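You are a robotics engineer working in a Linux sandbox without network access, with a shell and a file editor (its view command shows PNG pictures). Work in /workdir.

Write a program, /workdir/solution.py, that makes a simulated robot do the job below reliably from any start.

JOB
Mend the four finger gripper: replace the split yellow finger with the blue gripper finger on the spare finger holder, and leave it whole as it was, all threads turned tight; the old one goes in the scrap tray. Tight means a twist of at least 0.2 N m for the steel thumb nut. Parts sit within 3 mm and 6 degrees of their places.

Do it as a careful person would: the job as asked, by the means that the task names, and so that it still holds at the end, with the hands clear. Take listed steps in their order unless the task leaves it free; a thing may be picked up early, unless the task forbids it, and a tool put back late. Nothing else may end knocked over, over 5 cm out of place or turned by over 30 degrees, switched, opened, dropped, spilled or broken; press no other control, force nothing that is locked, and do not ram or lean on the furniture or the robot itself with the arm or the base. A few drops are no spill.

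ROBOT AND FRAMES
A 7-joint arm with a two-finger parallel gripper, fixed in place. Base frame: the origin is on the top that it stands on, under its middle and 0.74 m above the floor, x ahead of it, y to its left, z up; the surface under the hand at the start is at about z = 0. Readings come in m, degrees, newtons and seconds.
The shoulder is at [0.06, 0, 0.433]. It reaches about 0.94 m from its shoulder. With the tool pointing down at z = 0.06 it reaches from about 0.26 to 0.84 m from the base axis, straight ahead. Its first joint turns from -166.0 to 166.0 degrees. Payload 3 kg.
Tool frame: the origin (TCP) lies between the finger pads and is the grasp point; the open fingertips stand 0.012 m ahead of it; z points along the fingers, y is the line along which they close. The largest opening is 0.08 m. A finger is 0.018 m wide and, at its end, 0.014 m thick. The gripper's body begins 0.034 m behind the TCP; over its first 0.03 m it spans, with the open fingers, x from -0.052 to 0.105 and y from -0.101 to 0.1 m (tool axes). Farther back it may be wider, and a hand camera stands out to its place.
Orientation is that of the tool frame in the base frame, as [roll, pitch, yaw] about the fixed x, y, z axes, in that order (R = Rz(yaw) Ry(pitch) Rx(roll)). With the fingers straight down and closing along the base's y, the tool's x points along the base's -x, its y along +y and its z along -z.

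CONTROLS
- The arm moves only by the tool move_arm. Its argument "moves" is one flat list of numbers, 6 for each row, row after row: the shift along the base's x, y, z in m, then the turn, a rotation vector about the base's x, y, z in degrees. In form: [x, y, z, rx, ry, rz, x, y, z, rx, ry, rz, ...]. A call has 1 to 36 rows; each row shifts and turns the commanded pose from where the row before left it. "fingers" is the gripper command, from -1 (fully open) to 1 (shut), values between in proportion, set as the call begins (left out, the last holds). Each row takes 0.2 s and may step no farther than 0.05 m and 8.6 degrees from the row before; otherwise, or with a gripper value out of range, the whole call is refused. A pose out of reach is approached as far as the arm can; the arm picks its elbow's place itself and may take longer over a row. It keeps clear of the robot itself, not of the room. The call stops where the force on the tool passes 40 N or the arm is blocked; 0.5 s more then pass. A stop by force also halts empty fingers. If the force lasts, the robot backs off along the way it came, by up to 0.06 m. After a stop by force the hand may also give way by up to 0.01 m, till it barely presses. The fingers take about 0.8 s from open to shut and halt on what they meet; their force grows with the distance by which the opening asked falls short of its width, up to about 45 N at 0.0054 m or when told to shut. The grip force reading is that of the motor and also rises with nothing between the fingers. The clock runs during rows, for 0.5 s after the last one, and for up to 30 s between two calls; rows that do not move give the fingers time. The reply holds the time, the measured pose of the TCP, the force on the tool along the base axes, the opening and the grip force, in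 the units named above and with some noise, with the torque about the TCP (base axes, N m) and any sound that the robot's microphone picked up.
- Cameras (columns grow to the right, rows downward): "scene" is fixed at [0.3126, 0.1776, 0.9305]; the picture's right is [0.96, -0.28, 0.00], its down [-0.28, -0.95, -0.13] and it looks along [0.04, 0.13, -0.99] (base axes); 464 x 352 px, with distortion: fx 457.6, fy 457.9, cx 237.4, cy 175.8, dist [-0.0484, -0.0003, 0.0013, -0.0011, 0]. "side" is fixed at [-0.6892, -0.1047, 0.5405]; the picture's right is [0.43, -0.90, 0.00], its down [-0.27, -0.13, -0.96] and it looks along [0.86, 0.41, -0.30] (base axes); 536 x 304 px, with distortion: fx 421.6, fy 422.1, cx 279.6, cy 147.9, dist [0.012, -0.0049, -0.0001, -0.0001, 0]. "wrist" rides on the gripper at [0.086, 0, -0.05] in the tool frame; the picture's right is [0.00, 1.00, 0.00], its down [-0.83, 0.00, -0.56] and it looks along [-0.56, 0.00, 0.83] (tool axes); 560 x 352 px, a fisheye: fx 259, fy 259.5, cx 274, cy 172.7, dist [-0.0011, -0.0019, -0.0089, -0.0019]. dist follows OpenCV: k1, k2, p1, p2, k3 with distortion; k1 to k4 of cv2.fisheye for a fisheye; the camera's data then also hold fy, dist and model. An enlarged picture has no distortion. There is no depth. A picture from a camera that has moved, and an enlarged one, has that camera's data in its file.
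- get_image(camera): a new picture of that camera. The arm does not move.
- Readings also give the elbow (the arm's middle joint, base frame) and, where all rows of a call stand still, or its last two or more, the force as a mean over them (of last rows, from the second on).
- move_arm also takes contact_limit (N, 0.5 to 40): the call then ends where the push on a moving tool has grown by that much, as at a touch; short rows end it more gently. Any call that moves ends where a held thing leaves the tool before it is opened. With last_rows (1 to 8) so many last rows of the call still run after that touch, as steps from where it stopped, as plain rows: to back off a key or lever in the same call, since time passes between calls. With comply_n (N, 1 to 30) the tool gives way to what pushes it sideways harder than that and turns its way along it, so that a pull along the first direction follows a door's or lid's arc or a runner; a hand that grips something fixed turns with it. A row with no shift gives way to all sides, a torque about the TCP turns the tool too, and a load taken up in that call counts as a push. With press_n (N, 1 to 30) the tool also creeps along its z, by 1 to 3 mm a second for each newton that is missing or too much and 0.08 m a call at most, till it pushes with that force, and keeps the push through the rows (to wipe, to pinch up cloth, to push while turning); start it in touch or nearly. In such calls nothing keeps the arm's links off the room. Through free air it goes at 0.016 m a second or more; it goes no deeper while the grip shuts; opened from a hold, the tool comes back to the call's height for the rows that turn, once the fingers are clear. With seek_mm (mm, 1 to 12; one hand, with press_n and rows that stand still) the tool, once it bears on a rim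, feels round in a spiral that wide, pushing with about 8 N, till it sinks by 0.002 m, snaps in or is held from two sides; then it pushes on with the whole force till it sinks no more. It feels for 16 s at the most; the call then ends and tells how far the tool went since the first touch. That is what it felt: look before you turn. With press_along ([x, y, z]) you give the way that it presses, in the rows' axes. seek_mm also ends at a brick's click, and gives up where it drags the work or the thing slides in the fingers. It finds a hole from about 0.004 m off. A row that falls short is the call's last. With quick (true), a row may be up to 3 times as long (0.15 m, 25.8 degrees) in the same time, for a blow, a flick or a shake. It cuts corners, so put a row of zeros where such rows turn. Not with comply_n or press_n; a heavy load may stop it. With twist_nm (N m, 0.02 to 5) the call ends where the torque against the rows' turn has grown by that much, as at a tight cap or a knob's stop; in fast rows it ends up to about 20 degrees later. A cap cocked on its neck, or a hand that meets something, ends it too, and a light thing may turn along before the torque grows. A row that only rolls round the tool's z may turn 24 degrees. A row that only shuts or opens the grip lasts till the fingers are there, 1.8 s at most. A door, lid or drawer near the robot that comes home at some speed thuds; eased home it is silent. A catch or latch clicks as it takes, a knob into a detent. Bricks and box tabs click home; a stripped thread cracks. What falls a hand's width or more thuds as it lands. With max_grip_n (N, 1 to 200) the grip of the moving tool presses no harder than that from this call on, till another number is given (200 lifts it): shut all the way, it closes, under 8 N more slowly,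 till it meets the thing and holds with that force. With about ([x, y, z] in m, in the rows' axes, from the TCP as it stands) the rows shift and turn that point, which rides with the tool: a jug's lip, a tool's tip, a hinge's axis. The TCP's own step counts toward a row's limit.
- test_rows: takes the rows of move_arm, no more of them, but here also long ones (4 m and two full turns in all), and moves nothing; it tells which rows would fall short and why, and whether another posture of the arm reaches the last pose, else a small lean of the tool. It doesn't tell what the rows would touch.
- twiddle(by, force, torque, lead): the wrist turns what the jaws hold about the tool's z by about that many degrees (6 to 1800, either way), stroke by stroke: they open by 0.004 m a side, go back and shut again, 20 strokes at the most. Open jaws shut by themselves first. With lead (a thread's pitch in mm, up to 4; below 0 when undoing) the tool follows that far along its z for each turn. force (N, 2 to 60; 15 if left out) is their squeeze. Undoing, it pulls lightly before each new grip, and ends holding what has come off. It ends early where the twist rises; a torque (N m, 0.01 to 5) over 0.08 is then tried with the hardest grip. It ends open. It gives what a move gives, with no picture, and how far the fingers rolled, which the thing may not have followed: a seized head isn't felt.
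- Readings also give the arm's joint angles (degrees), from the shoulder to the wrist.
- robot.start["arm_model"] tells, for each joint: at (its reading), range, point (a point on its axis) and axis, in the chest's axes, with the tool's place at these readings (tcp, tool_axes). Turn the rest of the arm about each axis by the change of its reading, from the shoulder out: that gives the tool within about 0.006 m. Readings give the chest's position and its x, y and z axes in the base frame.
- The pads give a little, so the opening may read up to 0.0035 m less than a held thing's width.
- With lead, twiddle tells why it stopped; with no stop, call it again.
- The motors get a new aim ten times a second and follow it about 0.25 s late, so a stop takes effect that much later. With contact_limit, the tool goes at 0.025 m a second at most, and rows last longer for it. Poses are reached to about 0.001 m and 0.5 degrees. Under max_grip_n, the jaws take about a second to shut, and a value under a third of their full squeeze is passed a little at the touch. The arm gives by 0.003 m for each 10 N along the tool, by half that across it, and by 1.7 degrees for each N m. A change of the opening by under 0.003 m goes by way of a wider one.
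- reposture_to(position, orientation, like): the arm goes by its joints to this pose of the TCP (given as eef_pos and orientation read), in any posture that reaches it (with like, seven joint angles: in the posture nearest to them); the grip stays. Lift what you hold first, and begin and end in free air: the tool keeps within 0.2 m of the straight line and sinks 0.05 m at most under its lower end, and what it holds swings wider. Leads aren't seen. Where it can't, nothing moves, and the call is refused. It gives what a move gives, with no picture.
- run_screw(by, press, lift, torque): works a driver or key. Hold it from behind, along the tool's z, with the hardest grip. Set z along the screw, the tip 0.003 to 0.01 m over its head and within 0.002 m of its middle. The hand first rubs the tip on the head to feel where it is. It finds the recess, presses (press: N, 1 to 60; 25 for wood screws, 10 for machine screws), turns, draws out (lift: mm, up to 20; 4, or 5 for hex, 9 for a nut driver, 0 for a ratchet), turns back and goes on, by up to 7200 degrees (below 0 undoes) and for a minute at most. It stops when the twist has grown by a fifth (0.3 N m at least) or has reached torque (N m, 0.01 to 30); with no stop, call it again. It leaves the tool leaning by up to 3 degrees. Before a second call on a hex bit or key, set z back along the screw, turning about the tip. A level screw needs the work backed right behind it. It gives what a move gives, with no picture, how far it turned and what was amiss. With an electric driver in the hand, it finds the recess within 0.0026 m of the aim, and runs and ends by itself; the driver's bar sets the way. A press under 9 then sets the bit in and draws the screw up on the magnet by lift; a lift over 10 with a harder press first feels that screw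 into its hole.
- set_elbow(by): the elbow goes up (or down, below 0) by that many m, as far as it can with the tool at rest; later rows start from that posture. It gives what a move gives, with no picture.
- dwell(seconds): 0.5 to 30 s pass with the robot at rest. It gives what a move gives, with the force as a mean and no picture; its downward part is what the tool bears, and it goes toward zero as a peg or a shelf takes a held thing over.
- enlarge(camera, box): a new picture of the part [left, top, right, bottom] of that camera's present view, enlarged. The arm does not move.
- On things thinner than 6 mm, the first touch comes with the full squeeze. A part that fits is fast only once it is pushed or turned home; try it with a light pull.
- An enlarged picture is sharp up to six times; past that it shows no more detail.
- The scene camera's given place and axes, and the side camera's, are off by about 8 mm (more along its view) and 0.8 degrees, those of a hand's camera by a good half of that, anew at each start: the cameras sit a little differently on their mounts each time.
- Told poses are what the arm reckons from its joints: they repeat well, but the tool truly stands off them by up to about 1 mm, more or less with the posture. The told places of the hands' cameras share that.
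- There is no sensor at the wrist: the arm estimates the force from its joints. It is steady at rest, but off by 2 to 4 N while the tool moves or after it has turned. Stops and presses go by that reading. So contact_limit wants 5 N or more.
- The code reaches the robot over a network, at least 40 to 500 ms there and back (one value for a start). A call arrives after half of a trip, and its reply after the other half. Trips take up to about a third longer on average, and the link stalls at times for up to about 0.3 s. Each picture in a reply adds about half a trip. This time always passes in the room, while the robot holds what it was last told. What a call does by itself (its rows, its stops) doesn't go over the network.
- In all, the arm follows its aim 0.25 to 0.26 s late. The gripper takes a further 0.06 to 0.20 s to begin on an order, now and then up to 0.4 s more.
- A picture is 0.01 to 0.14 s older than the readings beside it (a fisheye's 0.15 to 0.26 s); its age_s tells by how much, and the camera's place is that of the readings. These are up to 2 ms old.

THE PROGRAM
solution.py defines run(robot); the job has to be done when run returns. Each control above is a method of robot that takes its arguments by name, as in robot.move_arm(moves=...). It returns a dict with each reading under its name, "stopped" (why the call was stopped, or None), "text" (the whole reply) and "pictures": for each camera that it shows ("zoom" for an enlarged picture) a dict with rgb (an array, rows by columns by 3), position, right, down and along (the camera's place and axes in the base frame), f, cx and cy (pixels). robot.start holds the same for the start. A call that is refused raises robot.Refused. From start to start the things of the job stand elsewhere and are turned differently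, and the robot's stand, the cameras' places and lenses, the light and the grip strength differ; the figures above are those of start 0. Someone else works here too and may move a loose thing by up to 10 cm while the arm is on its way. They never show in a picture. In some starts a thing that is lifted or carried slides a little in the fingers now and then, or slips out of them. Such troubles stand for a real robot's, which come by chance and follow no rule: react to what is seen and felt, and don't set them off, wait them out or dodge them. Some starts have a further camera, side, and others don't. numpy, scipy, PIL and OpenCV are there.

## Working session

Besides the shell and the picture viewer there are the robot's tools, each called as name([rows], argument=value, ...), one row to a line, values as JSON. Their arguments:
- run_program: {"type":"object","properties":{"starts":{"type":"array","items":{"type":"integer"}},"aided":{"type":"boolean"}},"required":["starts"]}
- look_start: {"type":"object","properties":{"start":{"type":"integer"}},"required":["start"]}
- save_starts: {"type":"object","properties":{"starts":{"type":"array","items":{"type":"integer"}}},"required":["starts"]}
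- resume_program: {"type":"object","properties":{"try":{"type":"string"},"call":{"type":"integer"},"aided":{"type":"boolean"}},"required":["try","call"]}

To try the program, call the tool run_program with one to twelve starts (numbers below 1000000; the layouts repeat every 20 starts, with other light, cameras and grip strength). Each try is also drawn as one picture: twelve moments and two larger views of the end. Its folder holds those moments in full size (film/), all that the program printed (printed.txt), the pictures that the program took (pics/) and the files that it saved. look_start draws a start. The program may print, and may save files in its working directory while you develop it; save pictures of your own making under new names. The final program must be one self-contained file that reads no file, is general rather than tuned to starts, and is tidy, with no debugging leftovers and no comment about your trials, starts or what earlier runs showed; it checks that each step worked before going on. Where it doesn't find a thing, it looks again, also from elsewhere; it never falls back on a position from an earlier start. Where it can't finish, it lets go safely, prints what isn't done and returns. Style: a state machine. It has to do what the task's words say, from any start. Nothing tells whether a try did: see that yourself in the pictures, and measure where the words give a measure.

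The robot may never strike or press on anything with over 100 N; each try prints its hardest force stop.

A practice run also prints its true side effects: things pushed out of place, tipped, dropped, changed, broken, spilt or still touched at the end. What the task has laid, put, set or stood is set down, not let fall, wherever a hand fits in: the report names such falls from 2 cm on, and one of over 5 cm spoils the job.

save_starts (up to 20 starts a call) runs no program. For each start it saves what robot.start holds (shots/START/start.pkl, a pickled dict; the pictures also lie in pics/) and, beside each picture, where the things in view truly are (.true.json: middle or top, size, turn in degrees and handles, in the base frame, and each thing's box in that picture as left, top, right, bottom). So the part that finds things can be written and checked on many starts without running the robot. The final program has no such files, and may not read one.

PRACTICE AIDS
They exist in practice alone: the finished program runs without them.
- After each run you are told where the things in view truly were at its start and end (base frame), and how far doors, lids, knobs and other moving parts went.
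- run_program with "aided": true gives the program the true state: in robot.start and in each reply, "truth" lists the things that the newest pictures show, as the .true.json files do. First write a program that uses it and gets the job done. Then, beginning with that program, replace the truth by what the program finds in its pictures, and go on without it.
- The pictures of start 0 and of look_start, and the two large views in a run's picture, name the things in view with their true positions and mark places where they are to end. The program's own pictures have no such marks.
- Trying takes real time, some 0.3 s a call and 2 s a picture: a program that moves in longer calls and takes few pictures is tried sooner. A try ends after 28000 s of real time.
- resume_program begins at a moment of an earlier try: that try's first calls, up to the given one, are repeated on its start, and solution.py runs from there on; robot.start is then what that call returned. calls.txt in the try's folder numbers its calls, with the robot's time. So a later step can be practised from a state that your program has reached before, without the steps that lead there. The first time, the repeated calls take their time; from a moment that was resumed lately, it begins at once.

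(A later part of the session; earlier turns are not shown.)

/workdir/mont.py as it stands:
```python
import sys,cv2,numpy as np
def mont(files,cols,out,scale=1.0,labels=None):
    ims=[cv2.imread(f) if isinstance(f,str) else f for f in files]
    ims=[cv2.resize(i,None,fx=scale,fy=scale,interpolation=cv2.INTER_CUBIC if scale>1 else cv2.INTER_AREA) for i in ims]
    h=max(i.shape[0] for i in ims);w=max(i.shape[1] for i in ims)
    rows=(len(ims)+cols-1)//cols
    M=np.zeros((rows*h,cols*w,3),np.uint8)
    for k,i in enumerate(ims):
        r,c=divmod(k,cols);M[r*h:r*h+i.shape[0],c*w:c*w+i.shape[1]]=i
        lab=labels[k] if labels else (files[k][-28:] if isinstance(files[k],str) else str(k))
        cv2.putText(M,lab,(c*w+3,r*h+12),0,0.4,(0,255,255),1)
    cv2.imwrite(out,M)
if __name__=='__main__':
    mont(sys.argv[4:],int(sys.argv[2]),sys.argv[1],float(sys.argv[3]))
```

View /workdir/v/a.png

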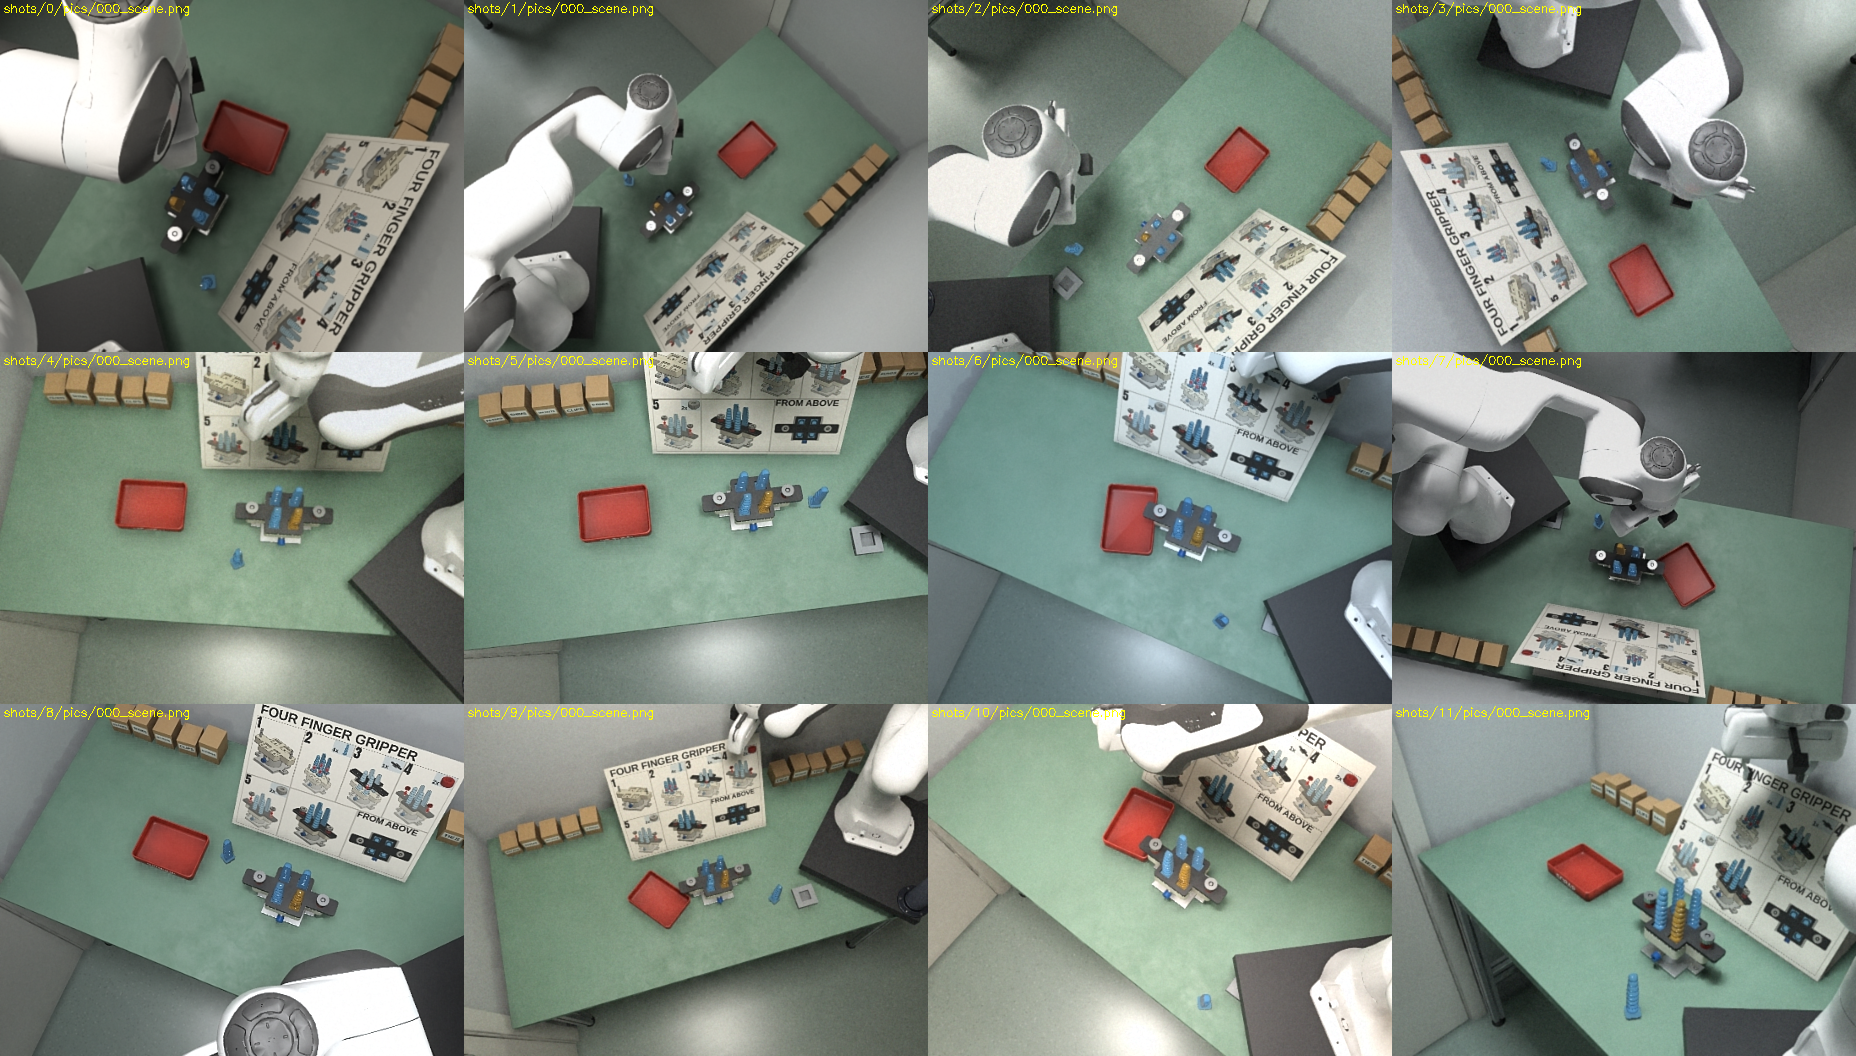

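View /workdir/v/b.png

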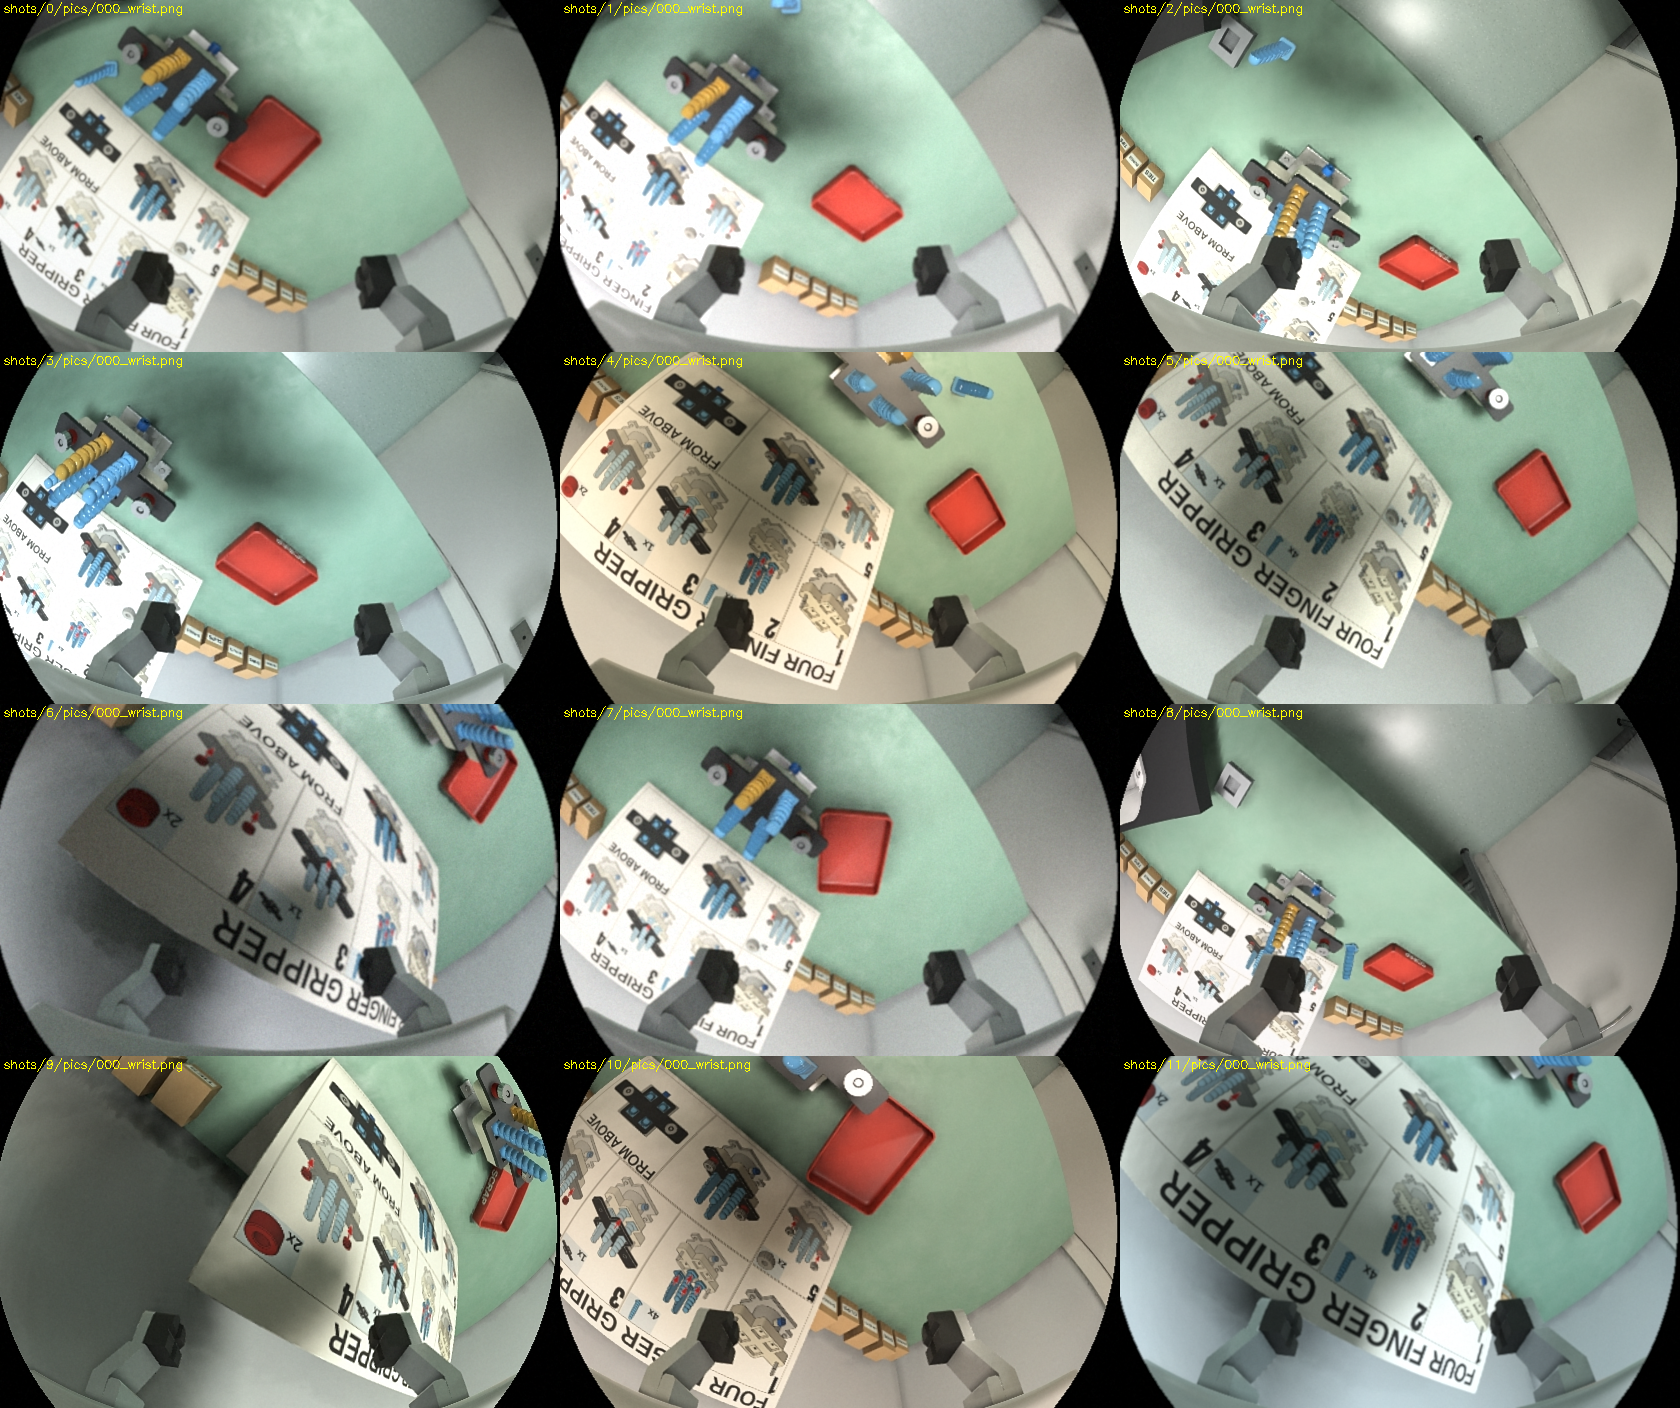

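```bash
cd /workdir; mkdir -p dev; cat > dev/lib.py <<'E'
import numpy as np, cv2, pickle, time
from scipy.spatial.transform import Rotation as Rot
def Rz(d): return Rot.from_euler('z',d,degrees=True)
def down(yaw,lean=0.0):
    return Rot.from_euler('xyz',[180,0,yaw],degrees=True)*Rot.from_euler('y',lean,degrees=True)
class Arm:
    def __init__(s,robot):
        s.r=robot; s.last=robot.start; s.sync(); s.n=0
    def sync(s):
        s.p=np.array(s.last['eef_pos'],float); s.R=Rot.from_euler('xyz',s.last['orientation'],degrees=True)
    def pos(s): return np.array(s.last['eef_pos'],float)
    def show(s,tag=''):
        l=s.last
        print(tag,'t',l['t'],'p',l['eef_pos'],'o',l['orientation'],'F',l['wrist_force'],'T',l['ft_torque'],'op',l['opening'],'g',l['grasp_force'],'stop',l['stopped'],'j',l['joint angles'])
    def go(s,p=None,R=None,step=0.04,turn=8.0,hold=0,**kw):
        p=s.p if p is None else np.array(p,float); R=s.R if R is None else R
        d=p-s.p; w=(R*s.R.inv()).as_rotvec(degrees=True)
        n=int(max(1,np.ceil(np.linalg.norm(d)/step),np.ceil(np.linalg.norm(w)/turn)))
        rows=[list(d/n)+list(w/n)]*n+[[0.]*6]*hold
        while rows:
            s.last=s.r.move_arm(moves=[float(x) for r in rows[:36] for x in r],**kw); rows=rows[36:]
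            if s.last['stopped']:
                s.sync(); return s.last
        s.p=p; s.R=R
        return s.last
    def save(s,name,pic):
        pickle.dump(pic,open(name+'.pkl','wb')); cv2.imwrite(name+'.png',pic['rgb'][...,::-1])
    def zoom(s,name,box,cam='wrist'):
        r=s.r.enlarge(camera=cam,box=[int(b) for b in box]); s.save(name,r['pictures']['zoom']); return r['pictures']['zoom']
    def look(s,name,cam='wrist'):
        r=s.r.get_image(camera=cam); s.save(name,r['pictures'][cam]); return r['pictures'][cam]
def project(pic,P):
    P=np.atleast_2d(P)-pic['position']
    X=np.stack([P@pic['right'],P@pic['down'],P@pic['along']],-1)
    d=pic.get('dist'); f=pic['f']; fy=pic.get('fy',f)
    if pic.get('model')=='fisheye':
        r=np.hypot(X[:,0],X[:,1]); t=np.arctan2(r,X[:,2]); td=t*(1+d[0]*t**2+d[1]*t**4+d[2]*t**6+d[3]*t**8)
        x=X[:,0]*td/np.maximum(r,1e-9); y=X[:,1]*td/np.maximum(r,1e-9)
    else:
        x=X[:,0]/X[:,2]; y=X[:,1]/X[:,2]
        if d is not None:
            r2=x*x+y*y; k=1+d[0]*r2+d[1]*r2**2+d[4]*r2**3
            x,y=x*k+2*d[2]*x*y+d[3]*(r2+2*x*x), y*k+d[2]*(r2+2*y*y)+2*d[3]*x*y
    return np.stack([f*x+pic['cx'],fy*y+pic['cy']],-1)
E
cat > dev/e1.py <<'E'
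def run(robot):
    a=Arm(robot)
    print([k for k in robot.start]); 
    C=np.array([0.3713,0.3217,0]); U=np.array([1,1,0])/2**.5; V=np.array([-1,1,0])/2**.5; Z=np.array([0,0,1.])
    def zat(name,pic,P,h):
        u,v=project(pic,P)[0]; z=a.zoom(name,[u-h*1.4,v-h,u+h*1.4,v+h]); print(name,{k:(v if k!='rgb' else v.shape) for k,v in z.items()})
    t=time.time()
    r=a.go(C+0.10*V+0.25*Z,down(135)); print(r['text'],list(r['pictures']),time.time()-t)
    p=a.look('v1'); zat('z1',p,C+0.09*Z,90); zat('z1b',p,C-0.068*U+0.09*Z,30)
    zat('leaf',p,C-0.24*V+0.13*Z,110)
    r=a.go(C+0.04*V+0.20*Z,down(135)); a.show()
    p=a.look('v2'); zat('z2',p,C+0.09*Z,90)
    r=a.go(C-0.10*U+0.20*Z,down(225)); a.show()
    p=a.look('v3'); zat('z3',p,C+0.09*Z,90); zat('z3b',p,C-0.068*U+0.09*Z,30)
    r=a.go(C-0.14*U+0.10*Z,down(225)); a.show()
    p=a.look('v4'); zat('z4',p,C+0.09*Z,100)
    s=a.look('s4','scene'); u,v=project(s,a.pos()+0.05*Z)[0]; a.zoom('zs4',[u-80,v-60,u+80,v+60],'scene')
    s=a.look('d4','side'); u,v=project(s,a.pos()+0.05*Z)[0]; a.zoom('zd4',[u-80,v-60,u+80,v+60],'side')
    a.go(C-0.14*U+0.25*Z)
    S=np.array([0.523,0.401,0])
    a.go(S+0.25*Z+0.05*V,down(135)); a.go(S+0.12*Z+0.05*V)
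    p=a.look('v5'); zat('z5',p,S+0.05*Z,70)
    a.go(S+0.25*Z+0.05*V)
E
cat dev/lib.py dev/e1.py > solution.py
```

```text
(no output)
```

run_program(starts=[8], aided=true)

```text
start 8: the program crashed; ended at 2 s after 5 calls; force stops 0; side effects: none; picture: runs/002_start8/film.png
truly, at the start (base frame, m): blue gripper finger middle [0.368, 0.354, 0.115], turned 135.0 degrees; blue gripper finger middle [0.523, 0.401, 0.049], turned 12.0 degrees; blue gripper finger middle [0.403, 0.318, 0.115], turned -45.0 degrees; blue gripper finger middle [0.375, 0.29, 0.115], turned -45.0 degrees; retainer plate middle [0.371, 0.322, 0.076], turned -135.0 degrees; red spacer middle [0.419, 0.37, 0.085], turned -135.0 degrees; red spacer middle [0.323, 0.274, 0.085], turned -135.0 degrees; steel thumb nut middle [0.419, 0.37, 0.097], turned -135.0 degrees; steel thumb nut middle [0.323, 0.274, 0.097], turned -135.0 degrees; split yellow finger middle [0.339, 0.325, 0.115], turned 135.0 degrees; mend scrap top [0.59, 0.513, 0.004], turned -135.0 degrees; spare finger holder middle [0.131, 0.223, 0.007], turned -135.0 degrees
truly, at the end (base frame, m): blue gripper finger middle [0.368, 0.354, 0.115], turned 135.0 degrees; blue gripper finger middle [0.523, 0.401, 0.049], turned 12.0 degrees; blue gripper finger middle [0.403, 0.318, 0.115], turned -45.0 degrees; blue gripper finger middle [0.375, 0.29, 0.115], turned -45.0 degrees; retainer plate middle [0.371, 0.322, 0.076], turned -135.0 degrees; red spacer middle [0.419, 0.37, 0.085], turned -135.0 degrees; red spacer middle [0.323, 0.274, 0.085], turned -135.0 degrees; steel thumb nut middle [0.419, 0.37, 0.097], turned -135.0 degrees; steel thumb nut middle [0.323, 0.274, 0.097],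 turned -135.0 degrees; split yellow finger middle [0.339, 0.325, 0.115], turned 135.0 degrees; mend scrap top [0.59, 0.513, 0.004], turned -135.0 degrees; spare finger holder middle [0.131, 0.223, 0.007], turned -135.0 degrees; gripper leaflet middle [0.52, 0.141, 0.133], turned -134.0 degrees; scrap tray middle [0.59, 0.513, 0.015], turned -135.0 degrees
['stopped', 'text', 't', 'eef_pos', 'orientation', 'wrist_force', 'ft_torque', 'opening', 'grasp_force', 'joint angles', 'elbow', 'chest position', 'chest axes', 'truth', 'pictures', 'arm_model']
t: 1.9
eef_pos: [0.3003, 0.3919, 0.2496]
orientation: [-180.0, 0.0, 134.8]
wrist_force: [-0.4, 1.8, -0.5]
ft_torque: [-0.15, -0.04, -0.05]
opening: 0.0801
grasp_force: 0.1
joint angles: [67.0, 3.8, -8.3, 145.2, 1.1, 31.1, 102.9]
elbow: [0.1112, 0.0889, 0.7429]
joints allow a turn about the tool's z of: [10.0, -310.0]
chest position: [-0.0, 0.0, 0.433]
chest axes: [[1.0, -0.0001, 0.0], [0.0001, 1.0, 0.0], [0.0, 0.0, 1.0]] [] 0.7076568603515625
z1 {'position': array([0.2389, 0.4539, 0.3011]), 'right': array([7.089e-01, 7.053e-01, 4.000e-04]), 'down': array([ 0.583 , -0.5864,  0.5623]), 'along': array([ 0.3968, -0.3984, -0.8269]), 'f': 483.2, 'cx': 279.8, 'cy': 203.8, 'age_s': 0.237, 'rgb': (560, 560, 3)}
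z1b {'position': array([0.2388, 0.4539, 0.3011]), 'right': array([7.085e-01, 7.057e-01, 6.000e-04]), 'down': array([ 0.5832, -0.5861,  0.5625]), 'along': array([ 0.3972, -0.3982, -0.8268]), 'f': 1574.4, 'cx': 675.9, 'cy': 68.8, 'age_s': 0.228, 'rgb': (560, 560, 3)}
Traceback (most recent call last):
  File "solution.py", line 54, in run
    zat('leaf',p,C-0.24*V+0.13*Z,110)
    ~~~^^^^^^^^^^^^^^^^^^^^^^^^^^^^^^
  File "solution.py", line 50, in zat
    u,v=project(pic,P)[0]; z=a.zoom(name,[u-h*1.4,v-h,u+h*1.4,v+h]); print(name,{k:(v if k!='rgb' else v.shape) for k,v in z.items()})
                             ~~~~~~^^^^^^^^^^^^^^^^^^^^^^^^^^^^^^^^
  File "solution.py", line 29, in zoom
    r=s.r.enlarge(camera=cam,box=[int(b) for b in box]); s.save(name,r['pictures']['zoom']); return r['pictures']['zoom']
Refused: 436 is not a number from 0 to 352
```

```bash
cd /workdir; python3 - <<'E'
s=open('dev/lib.py').read()
s=s.replace("""        r=s.r.enlarge(camera=cam,box=[int(b) for b in box])""","""        H,W=s.r.start['pictures'][cam]['rgb'].shape[:2]; box=np.clip(box,0,[W,H,W,H])
        r=s.r.enlarge(camera=cam,box=[int(b) for b in box])""")
open('dev/lib.py','w').write(s)
E
sed -i 's/u-h\*1.4,v-h,u+h\*1.4,v+h/u-h,v-h,u+h,v+h/' dev/e1.py
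cat dev/lib.py dev/e1.py > solution.py; ls -R runs | head -40
```

```text
runs:
002_start8

runs/002_start8:
calls.txt
film
film.png
pics
printed.txt
solution.py
v1.pkl
v1.png
z1.pkl
z1.png
z1b.pkl
z1b.png

runs/002_start8/film:
00_0s.png
01_0s.png
02_0s.png
03_0s.png
04_0s.png
05_0s.png
06_2s.png
07_2s.png
08_2s.png
09_2s.png
10_2s.png
11_2s.png

runs/002_start8/pics:
000_scene.json
000_scene.png
000_side.json
000_side.png
000_wrist.json
000_wrist.png
002_wrist.json
002_wrist.png
```

run_program(starts=[8], aided=true)

```text
start 8: the program ran to its end; ended at 16 s after 25 calls; force stops 0; side effects: none; picture: runs/003_start8/film.png
truly, at the start (base frame, m): blue gripper finger middle [0.368, 0.354, 0.115], turned 135.0 degrees; blue gripper finger middle [0.523, 0.401, 0.049], turned 12.0 degrees; blue gripper finger middle [0.403, 0.318, 0.115], turned -45.0 degrees; blue gripper finger middle [0.375, 0.29, 0.115], turned -45.0 degrees; retainer plate middle [0.371, 0.322, 0.076], turned -135.0 degrees; red spacer middle [0.419, 0.37, 0.085], turned -135.0 degrees; red spacer middle [0.323, 0.274, 0.085], turned -135.0 degrees; steel thumb nut middle [0.419, 0.37, 0.097], turned -135.0 degrees; steel thumb nut middle [0.323, 0.274, 0.097], turned -135.0 degrees; split yellow finger middle [0.339, 0.325, 0.115], turned 135.0 degrees; mend scrap top [0.59, 0.513, 0.004], turned -135.0 degrees; spare finger holder middle [0.131, 0.223, 0.007], turned -135.0 degrees
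truly, at the end (base frame, m): blue gripper finger middle [0.368, 0.354, 0.115], turned 135.0 degrees; blue gripper finger middle [0.523, 0.401, 0.049], turned 12.0 degrees; blue gripper finger middle [0.403, 0.318, 0.115], turned -45.0 degrees; blue gripper finger middle [0.375, 0.29, 0.115], turned -45.0 degrees; retainer plate middle [0.371, 0.322, 0.076], turned -135.0 degrees; red spacer middle [0.419, 0.37, 0.085], turned -135.0 degrees; steel thumb nut middle [0.419, 0.37, 0.097], turned -135.0 degrees; steel thumb nut middle [0.323, 0.274, 0.097], turned -135.0 degrees; split yellow finger middle [0.339, 0.325, 0.115], turned 135.0 degrees; mend scrap top [0.59, 0.513, 0.004], turned -135.0 degrees; scrap tray middle [0.59, 0.513, 0.015], turned -135.0 degrees; gripper leaflet middle [0.52, 0.141, 0.133], turned -134.0 degrees; stock carton middle [0.795, 0.322, 0.035], turned -138.0 degrees; stock carton middle [0.839, 0.366, 0.025], turned -133.0 degrees
.053e-01, 4.000e-04]), 'down': array([ 0.583 , -0.5864,  0.5623]), 'along': array([ 0.3968, -0.3984, -0.8269]), 'f': 710.9, 'cx': 279.8, 'cy': 173.8, 'age_s': 0.237, 'rgb': (560, 560, 3)}
z1b {'position': array([0.2388, 0.4539, 0.3011]), 'right': array([7.085e-01, 7.057e-01, 6.000e-04]), 'down': array([ 0.5832, -0.586 ,  0.5625]), 'along': array([ 0.3973, -0.3982, -0.8268]), 'f': 2089.0, 'cx': 796.2, 'cy': 3.6, 'age_s': 0.238, 'rgb': (560, 560, 3)}
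leaf {'position': array([0.2387, 0.454 , 0.3012]), 'right': array([7.082e-01, 7.060e-01, 7.000e-04]), 'down': array([ 0.5833, -0.5858,  0.5625]), 'along': array([ 0.3975, -0.3981, -0.8267]), 'f': 504.3, 'cx': 279.8, 'cy': 9.5, 'age_s': 0.238, 'rgb': (560, 560, 3)}
 t 3.2 p [0.3426, 0.3495, 0.2002] o [-180.0, -0.1, 135.1] F [0.2, 1.3, -0.7] T [0.1, 0.02, 0.26] op 0.0801 g 0.1 stop None j [61.6, 10.4, -9.8, 147.0, 4.8, 22.8, 92.5]
z2 {'position': array([0.2817, 0.4112, 0.2514]), 'right': array([0.7076, 0.7066, 0.0009]), 'down': array([ 0.5843, -0.5858,  0.5617]), 'along': array([ 0.3974, -0.3969, -0.8274]), 'f': 725.2, 'cx': 279.8, 'cy': 222.3, 'age_s': 0.225, 'rgb': (560, 560, 3)}
 t 6.4 p [0.3006, 0.2512, 0.2005] o [179.8, 0.0, -134.9] F [0.8, 0.3, 0.5] T [-0.11, 0.16, 0.05] op 0.0801 g 0.0 stop None j [51.0, -2.1, -4.8, 165.5, 0.0, 16.6, 1.0]
z3 {'position': array([0.2396, 0.1911, 0.2515]), 'right': array([-0.7066,  0.7076,  0.0029]), 'down': array([0.5865, 0.5833, 0.5619]), 'along': array([ 0.3959,  0.3987, -0.8273]), 'f': 669.7, 'cx': 286.8, 'cy': 68.6, 'age_s': 0.242, 'rgb': (560, 560, 3)}
z3b {'position': array([0.2395, 0.1912, 0.2515]), 'right': array([-0.7059,  0.7083,  0.0028]), 'down': array([0.5871, 0.5829, 0.5618]), 'along': array([ 0.3963,  0.3981, -0.8274]), 'f': 2089.0, 'cx': 296.5, 'cy': 220.1, 'age_s': 0.253, 'rgb': (560, 560, 3)}
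 t 7.8 p [0.2721, 0.2233, 0.0999] o [179.8, -0.1, -135.1] F [0.1, -0.6, 2.1] T [0.05, 0.28, 0.12] op 0.0801 g 0.0 stop None j [45.0, 21.0, 3.3, 166.6, 7.7, -7.6, -4.5]
z4 {'position': array([0.211 , 0.1631, 0.1512]), 'right': array([-0.705 ,  0.7092,  0.0036]), 'down': array([0.5881, 0.5818, 0.5618]), 'along': array([ 0.3964,  0.3982, -0.8273]), 'f': 563.4, 'cx': 283.0, 'cy': -64.8, 'age_s': 0.23, 'rgb': (560, 560, 3)}
z5 {'position': array([0.4257, 0.4982, 0.1711]), 'right': array([0.7081, 0.7061, 0.0038]), 'down': array([ 0.5815, -0.5862,  0.564 ]), 'along': array([ 0.4006, -0.3972, -0.8257]), 'f': 914.4, 'cx': 284.1, 'cy': 21.8, 'age_s': 0.238, 'rgb': (560, 560, 3)}
```

```bash
cd /workdir/runs/003_start8; python3 ../../mont.py ../../v/a.png 3 1 z1.png z1b.png leaf.png z2.png z3.png z3b.png z4.png z5.png zs4.png
```

```text
(no output)
```

View /workdir/v/a.png

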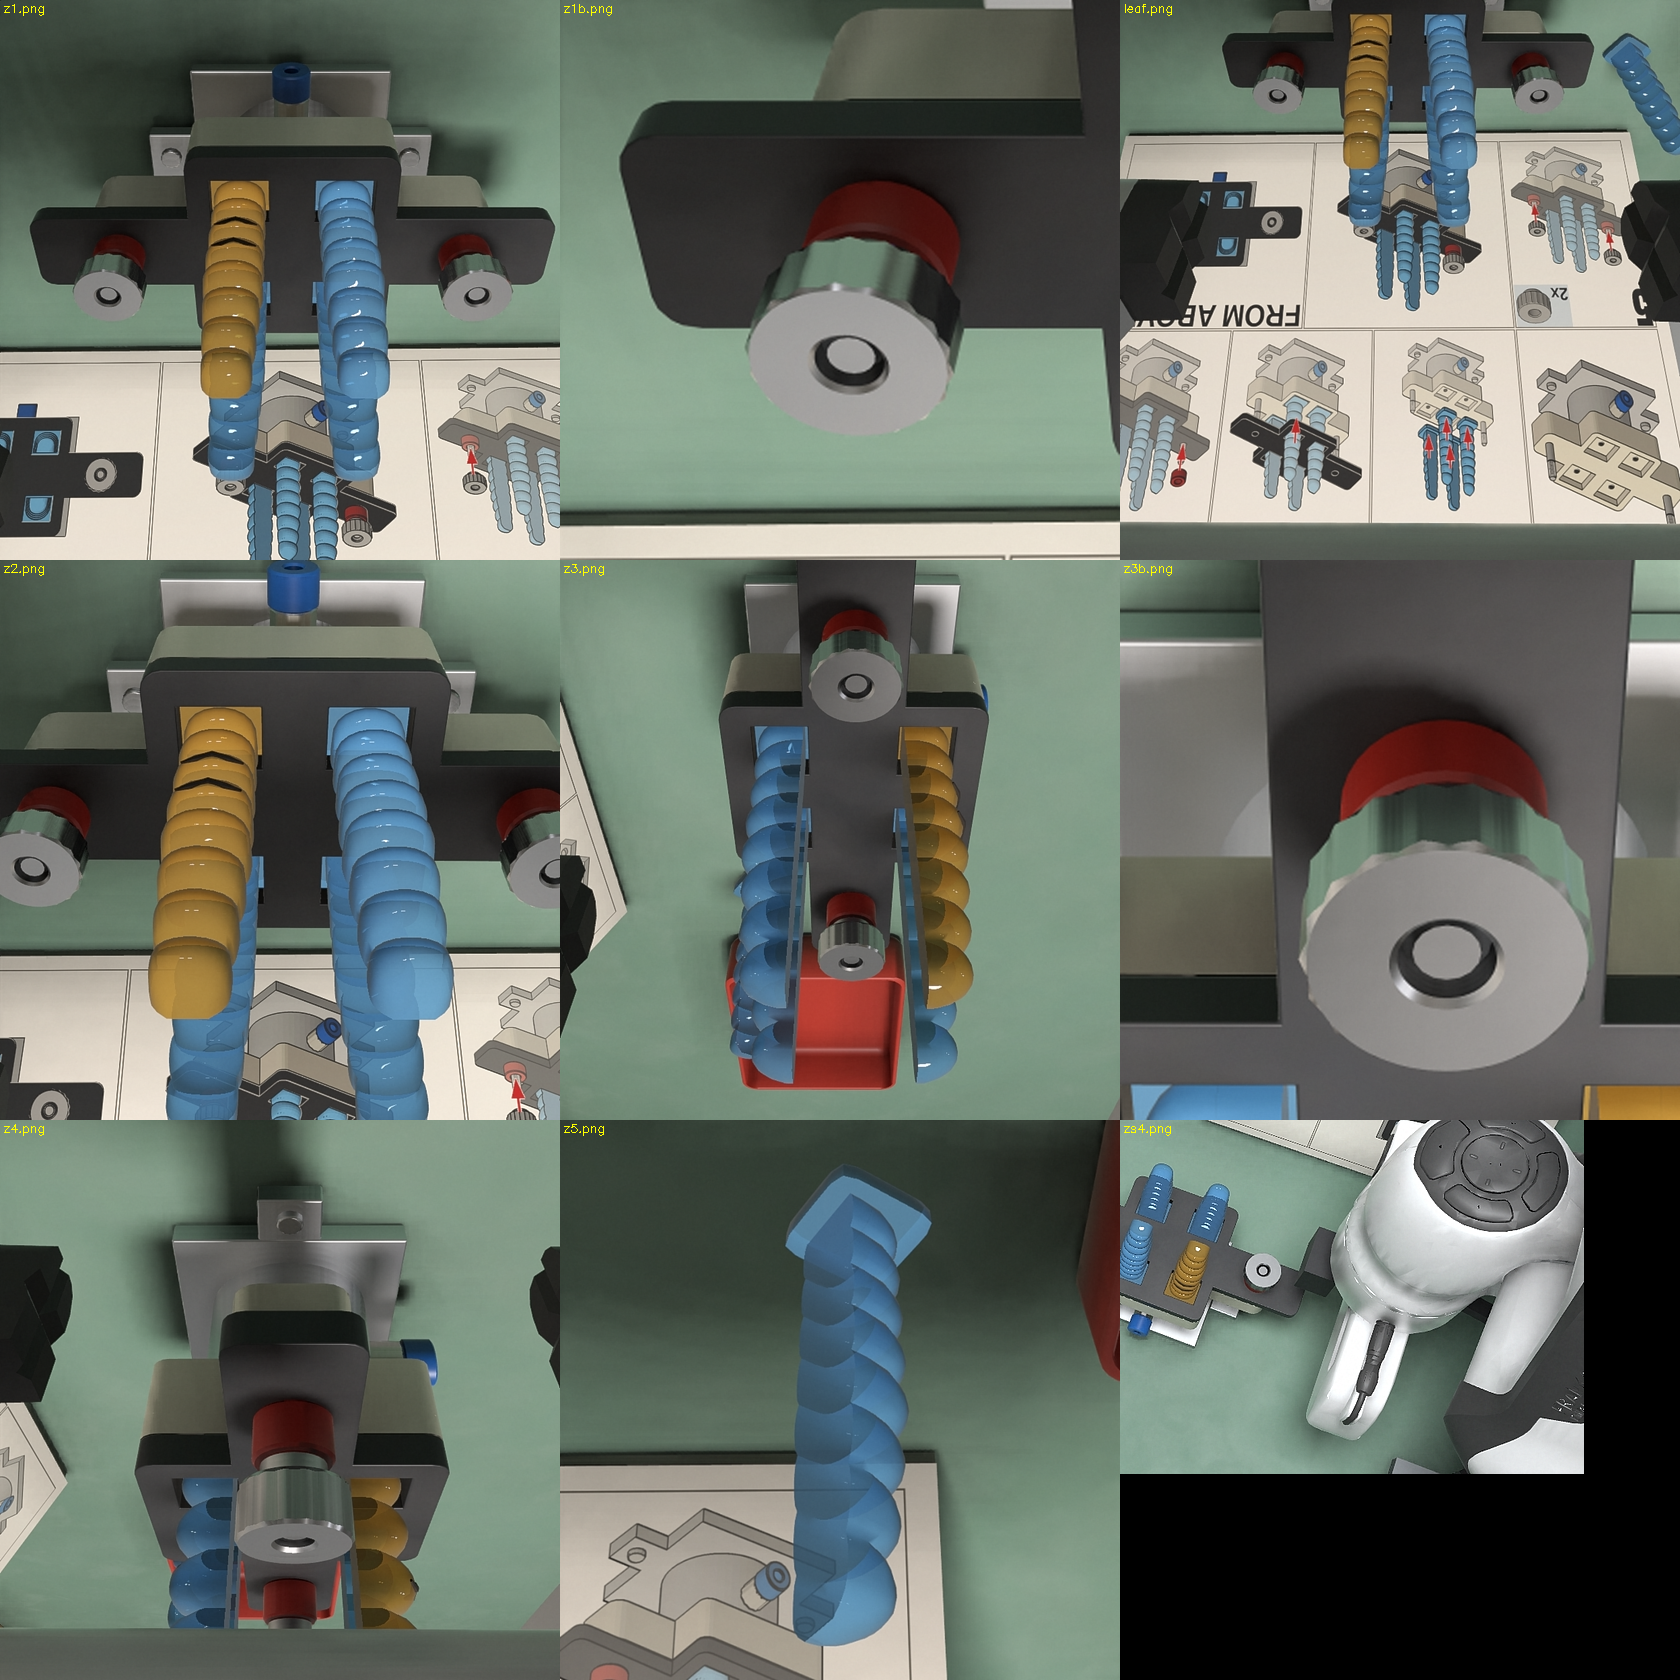

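```bash
cd /workdir; cat > dev/e2.py <<'E'
def run(robot):
    a=Arm(robot)
    C=np.array([0.3713,0.3217,0]); U=np.array([1,1,0])/2**.5; V=np.array([-1,1,0])/2**.5; Z=np.array([0,0,1.])
    for c,p in robot.start['pictures'].items(): print(c,p['position'],p['along'])
    def both(n):
        for cam in ('scene','side'):
            s=a.look(cam+n,cam); R=a.R.as_matrix(); P=a.pos()-0.04*R[:,2]+0.02*R[:,0]
            u,v=project(s,P)[0]; h=0.11*s['f']/np.linalg.norm(P-s['position']); a.zoom('z'+cam+n,[u-h,v-h,u+h,v+h],cam)
        pickle.dump((a.last['eef_pos'],a.last['orientation']),open('pose'+n+'.pkl','wb'))
    P=np.array([0.2,0.5,0.3])
    d=P-robot.start['pictures']['side']['position']; az=np.degrees(np.arctan2(d[1],d[0])); print(az)
    for k,y in enumerate([az+90+360*(az+90<130),az+180+360*(az+180<130),az+270+360*(az+270<130)-360*(az+270>420)]):
        a.go(P,down(200)); a.go(P,down(260)) if y>300 else None; a.go(P,down(y)); a.show(); both(str(k))
    a.go(P,down(260));a.go(P,down(200))
    a.go(P,down(200),fingers=1,hold=6); both('3')
    p=a.look('shut'); a.zoom('zshut',[180,190,380,352])
    a.go(P,down(200),fingers=0.35,hold=6); a.show(); a.zoom('zhalf',[180,190,380,352])
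E
cat dev/lib.py dev/e2.py > solution.py
python3 - <<'E'
import pickle,numpy as np
for s in range(20):
    st=pickle.load(open(f'/workdir/shots/{s}/start.pkl','rb'))
    print(s,[(c,p['position'].round(2).tolist(),p['rgb'].shape[:2],p['f'],p['model']) for c,p in st['pictures'].items() if c!='wrist'], st['pictures']['wrist']['f'],st['pictures']['wrist']['rgb'].shape[:2])
E
python3 mont.py v/a.png 4 0.9 $(for i in $(seq 0 19); do echo shots/$i/pics/000_side.png; done)
```

```text
0 [('scene', [0.31, 0.18, 0.93], (352, 464), 457.6, 'radial'), ('side', [-0.69, -0.1, 0.54], (304, 536), 421.6, 'radial')] 259.0 (352, 560)
1 [('scene', [0.41, 0.07, 1.35], (352, 464), 457.6, 'radial'), ('side', [0.46, 0.8, 0.87], (304, 536), 421.6, 'radial')] 259.0 (352, 560)
2 [('scene', [0.42, 0.27, 1.0], (352, 464), 376.9, 'radial'), ('side', [-1.09, 0.53, 0.5], (304, 536), 421.6, 'radial')] 259.0 (352, 560)
3 [('scene', [0.45, 0.34, 1.0], (352, 464), 384.5, 'radial'), ('side', [-0.36, 0.32, 0.51], (304, 536), 421.6, 'radial')] 259.0 (352, 560)
4 [('scene', [0.18, 0.49, 0.98], (352, 464), 457.6, 'radial'), ('side', [0.06, -0.4, 0.41], (304, 536), 365.2, 'radial')] 259.0 (352, 560)
5 [('scene', [0.2, 0.6, 0.97], (352, 464), 457.6, 'radial'), ('side', [-0.43, 0.41, 0.44], (304, 536), 421.6, 'radial')] 259.0 (352, 560)
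6 [('scene', [0.15, 0.41, 0.91], (352, 464), 424.2, 'radial'), ('side', [-0.23, -0.07, 0.45], (304, 536), 421.6, 'radial')] 259.0 (352, 560)
7 [('scene', [0.56, 0.15, 1.28], (352, 464), 457.6, 'radial'), ('side', [-0.17, 0.33, 0.75], (304, 536), 421.6, 'radial')] 259.0 (352, 560)
8 [('scene', [0.16, 0.51, 0.99], (352, 464), 457.6, 'radial'), ('side', [-0.34, 0.25, 0.53], (304, 536), 421.6, 'radial')] 259.0 (352, 560)
9 [('scene', [0.14, 0.77, 1.26], (352, 464), 457.6, 'radial'), ('side', [-0.66, 0.11, 0.65], (304, 536), 421.6, 'radial')] 259.0 (352, 560)
10 [('scene', [-0.0, 0.37, 0.94], (352, 464), 457.6, 'radial'), ('side', [-0.46, 0.29, 0.45], (304, 536), 403.8, 'radial')] 259.0 (352, 560)
11 [('scene', [-0.24, 0.29, 0.68], (352, 464), 457.6, 'radial'), ('side', [0.37, 0.46, 0.98], (304, 536), 335.9, 'radial')] 259.0 (352, 560)
12 [('scene', [0.5, 0.18, 0.97], (352, 464), 457.6, 'radial'), ('side', [-0.11, 0.24, 0.83], (304, 536), 421.6, 'radial')] 259.0 (352, 560)
13 [('scene', [0.18, 0.61, 0.98], (352, 464), 457.6, 'radial'), ('side', [-0.47, 0.43, 0.36], (304, 536), 421.6, 'radial')] 259.0 (352, 560)
14 [('scene', [0.18, 0.53, 0.94], (352, 464), 457.6, 'radial'), ('side', [-0.38, 0.24, 0.44], (304, 536), 421.6, 'radial')] 259.0 (352, 560)
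15 [('scene', [0.19, 0.54, 0.97], (352, 464), 457.6, 'radial'), ('side', [-0.35, 0.3, 0.47], (304, 536), 421.5, 'radial')] 259.0 (352, 560)
16 [('scene', [0.18, 0.81, 1.29], (352, 464), 457.6, 'radial'), ('side', [-0.74, 0.37, 0.55], (304, 536), 421.6, 'radial')] 259.0 (352, 560)
17 [('scene', [0.56, 0.41, 0.99], (352, 464), 366.8, 'radial'), ('side', [-0.32, 0.23, 0.48], (304, 536), 421.6, 'radial')] 259.0 (352, 560)
18 [('scene', [0.17, 0.61, 0.95], (352, 464), 457.6, 'radial'), ('side', [-0.41, 0.46, 0.41], (304, 536), 421.6, 'radial')] 259.0 (352, 560)
19 [('scene', [0.23, 0.54, 0.94], (352, 464), 457.6, 'radial'), ('side', [0.02, -0.3, 0.31], (304, 536), 415.4, 'radial')] 259.0 (352, 560)
```

View /workdir/v/a.png

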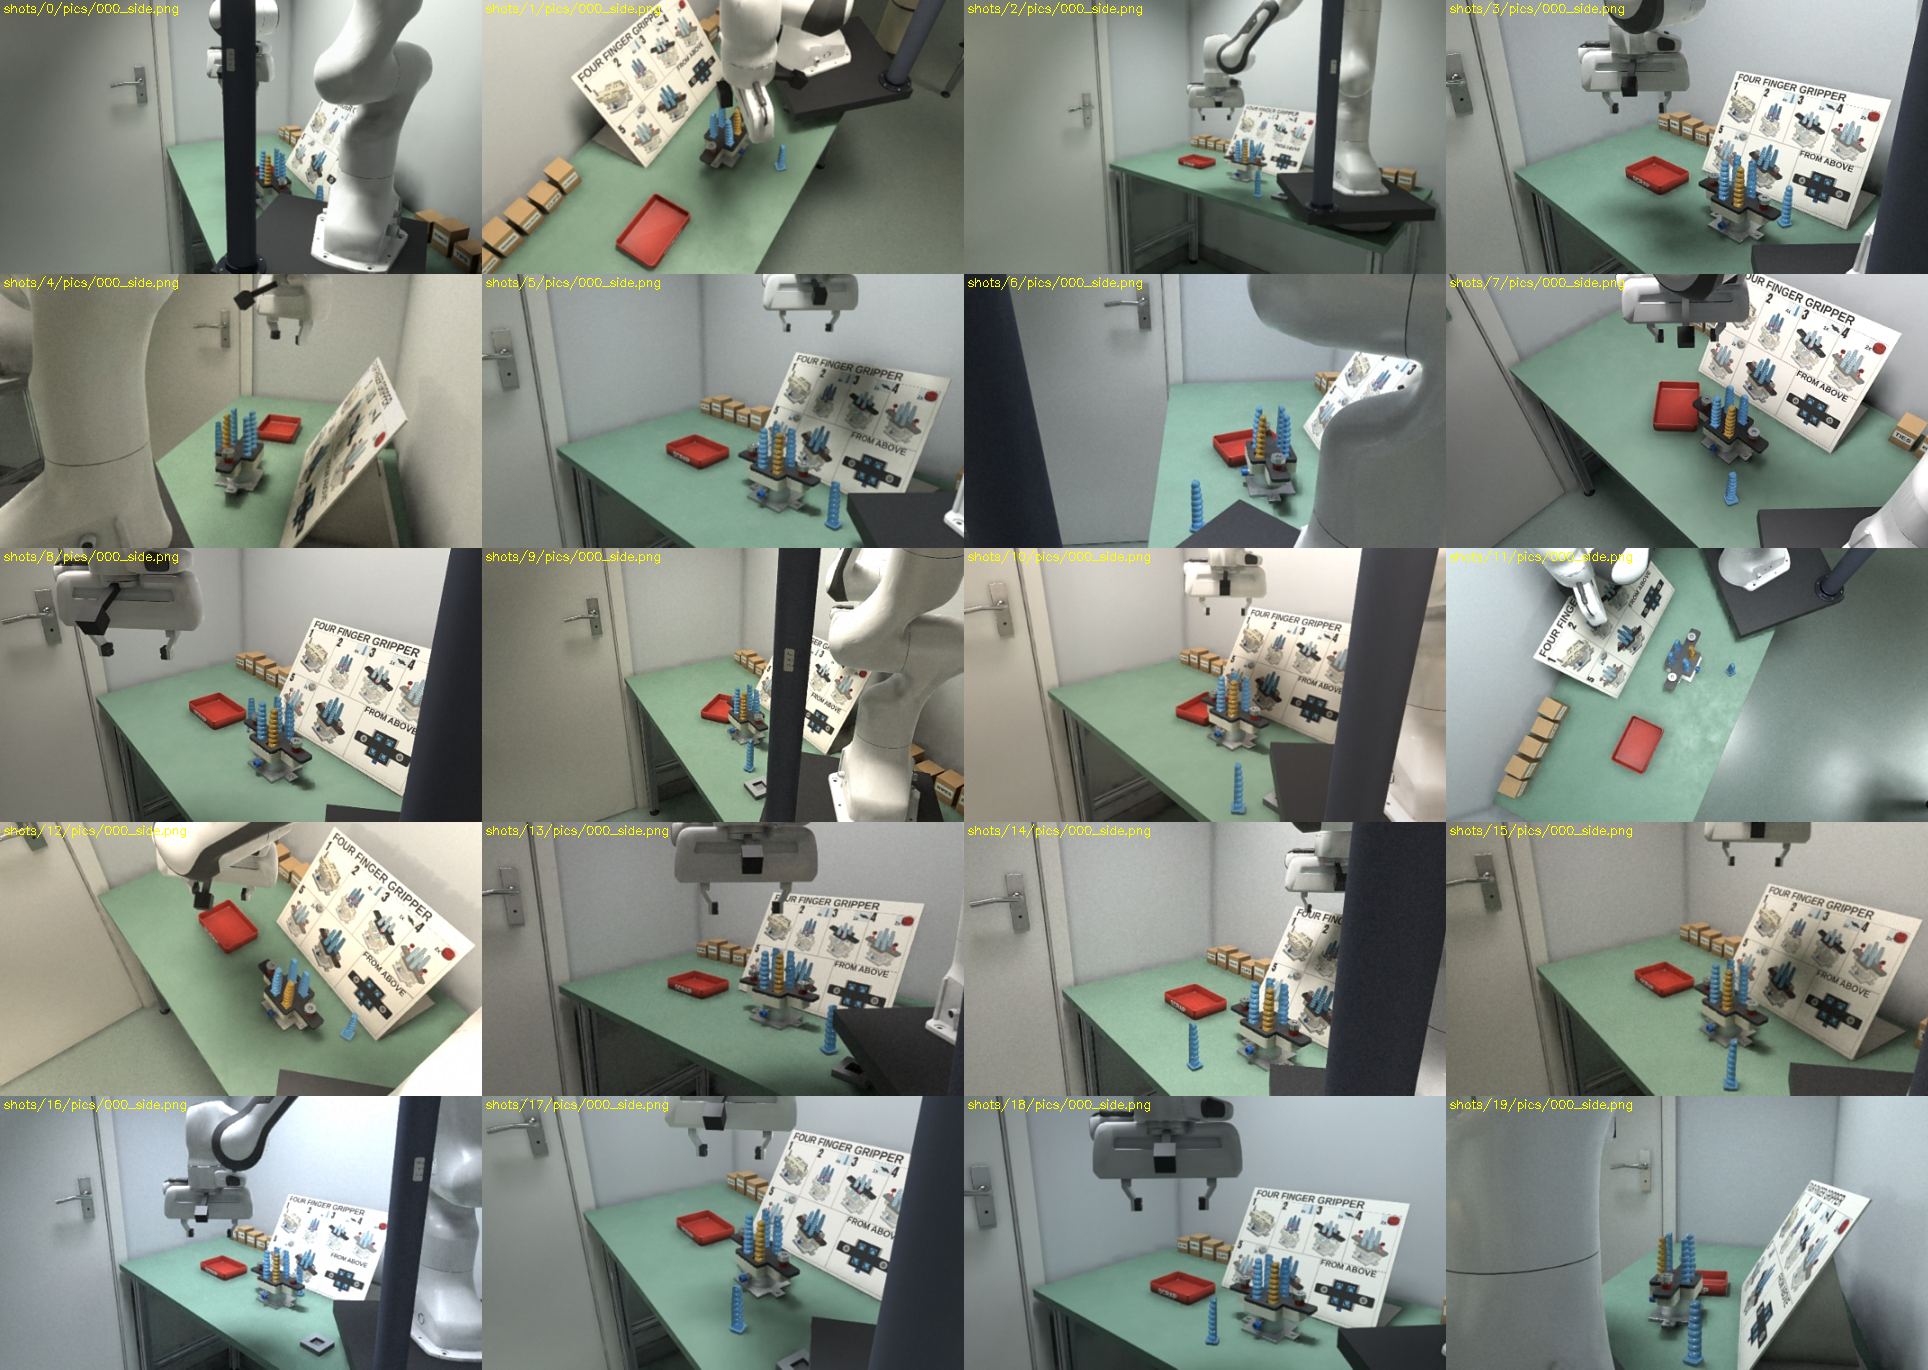

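```bash
cd /workdir; sed -i 's/P=np.array(\[0.2,0.5,0.3\])/P=np.array([0.13,0.47,0.3])/' dev/e2.py; python3 - <<'E'
s=open('/workdir/dev/e2.py').read()
s=s.replace("for k,y in enumerate([az+90+360*(az+90<130),az+180+360*(az+180<130),az+270+360*(az+270<130)-360*(az+270>420)]):","for k,y in enumerate([az+180,az+270,az+360]):")
s=s.replace("a.go(P,down(200)); a.go(P,down(260)) if y>300 else None; a.go","a.go")
s=s.replace("for cam in ('scene','side')","for cam in ('side',)").replace("h=0.11*","h=0.09*")
s=s.replace("a.go(P,down(260));a.go(P,down(200))","a.go(P,down(260));a.go(P,down(az+180))").replace("down(200),fin","down(az+180),fin")
open('/workdir/dev/e2.py','w').write(s)
E
cat dev/lib.py dev/e2.py > solution.py
```

```text
(no output)
```

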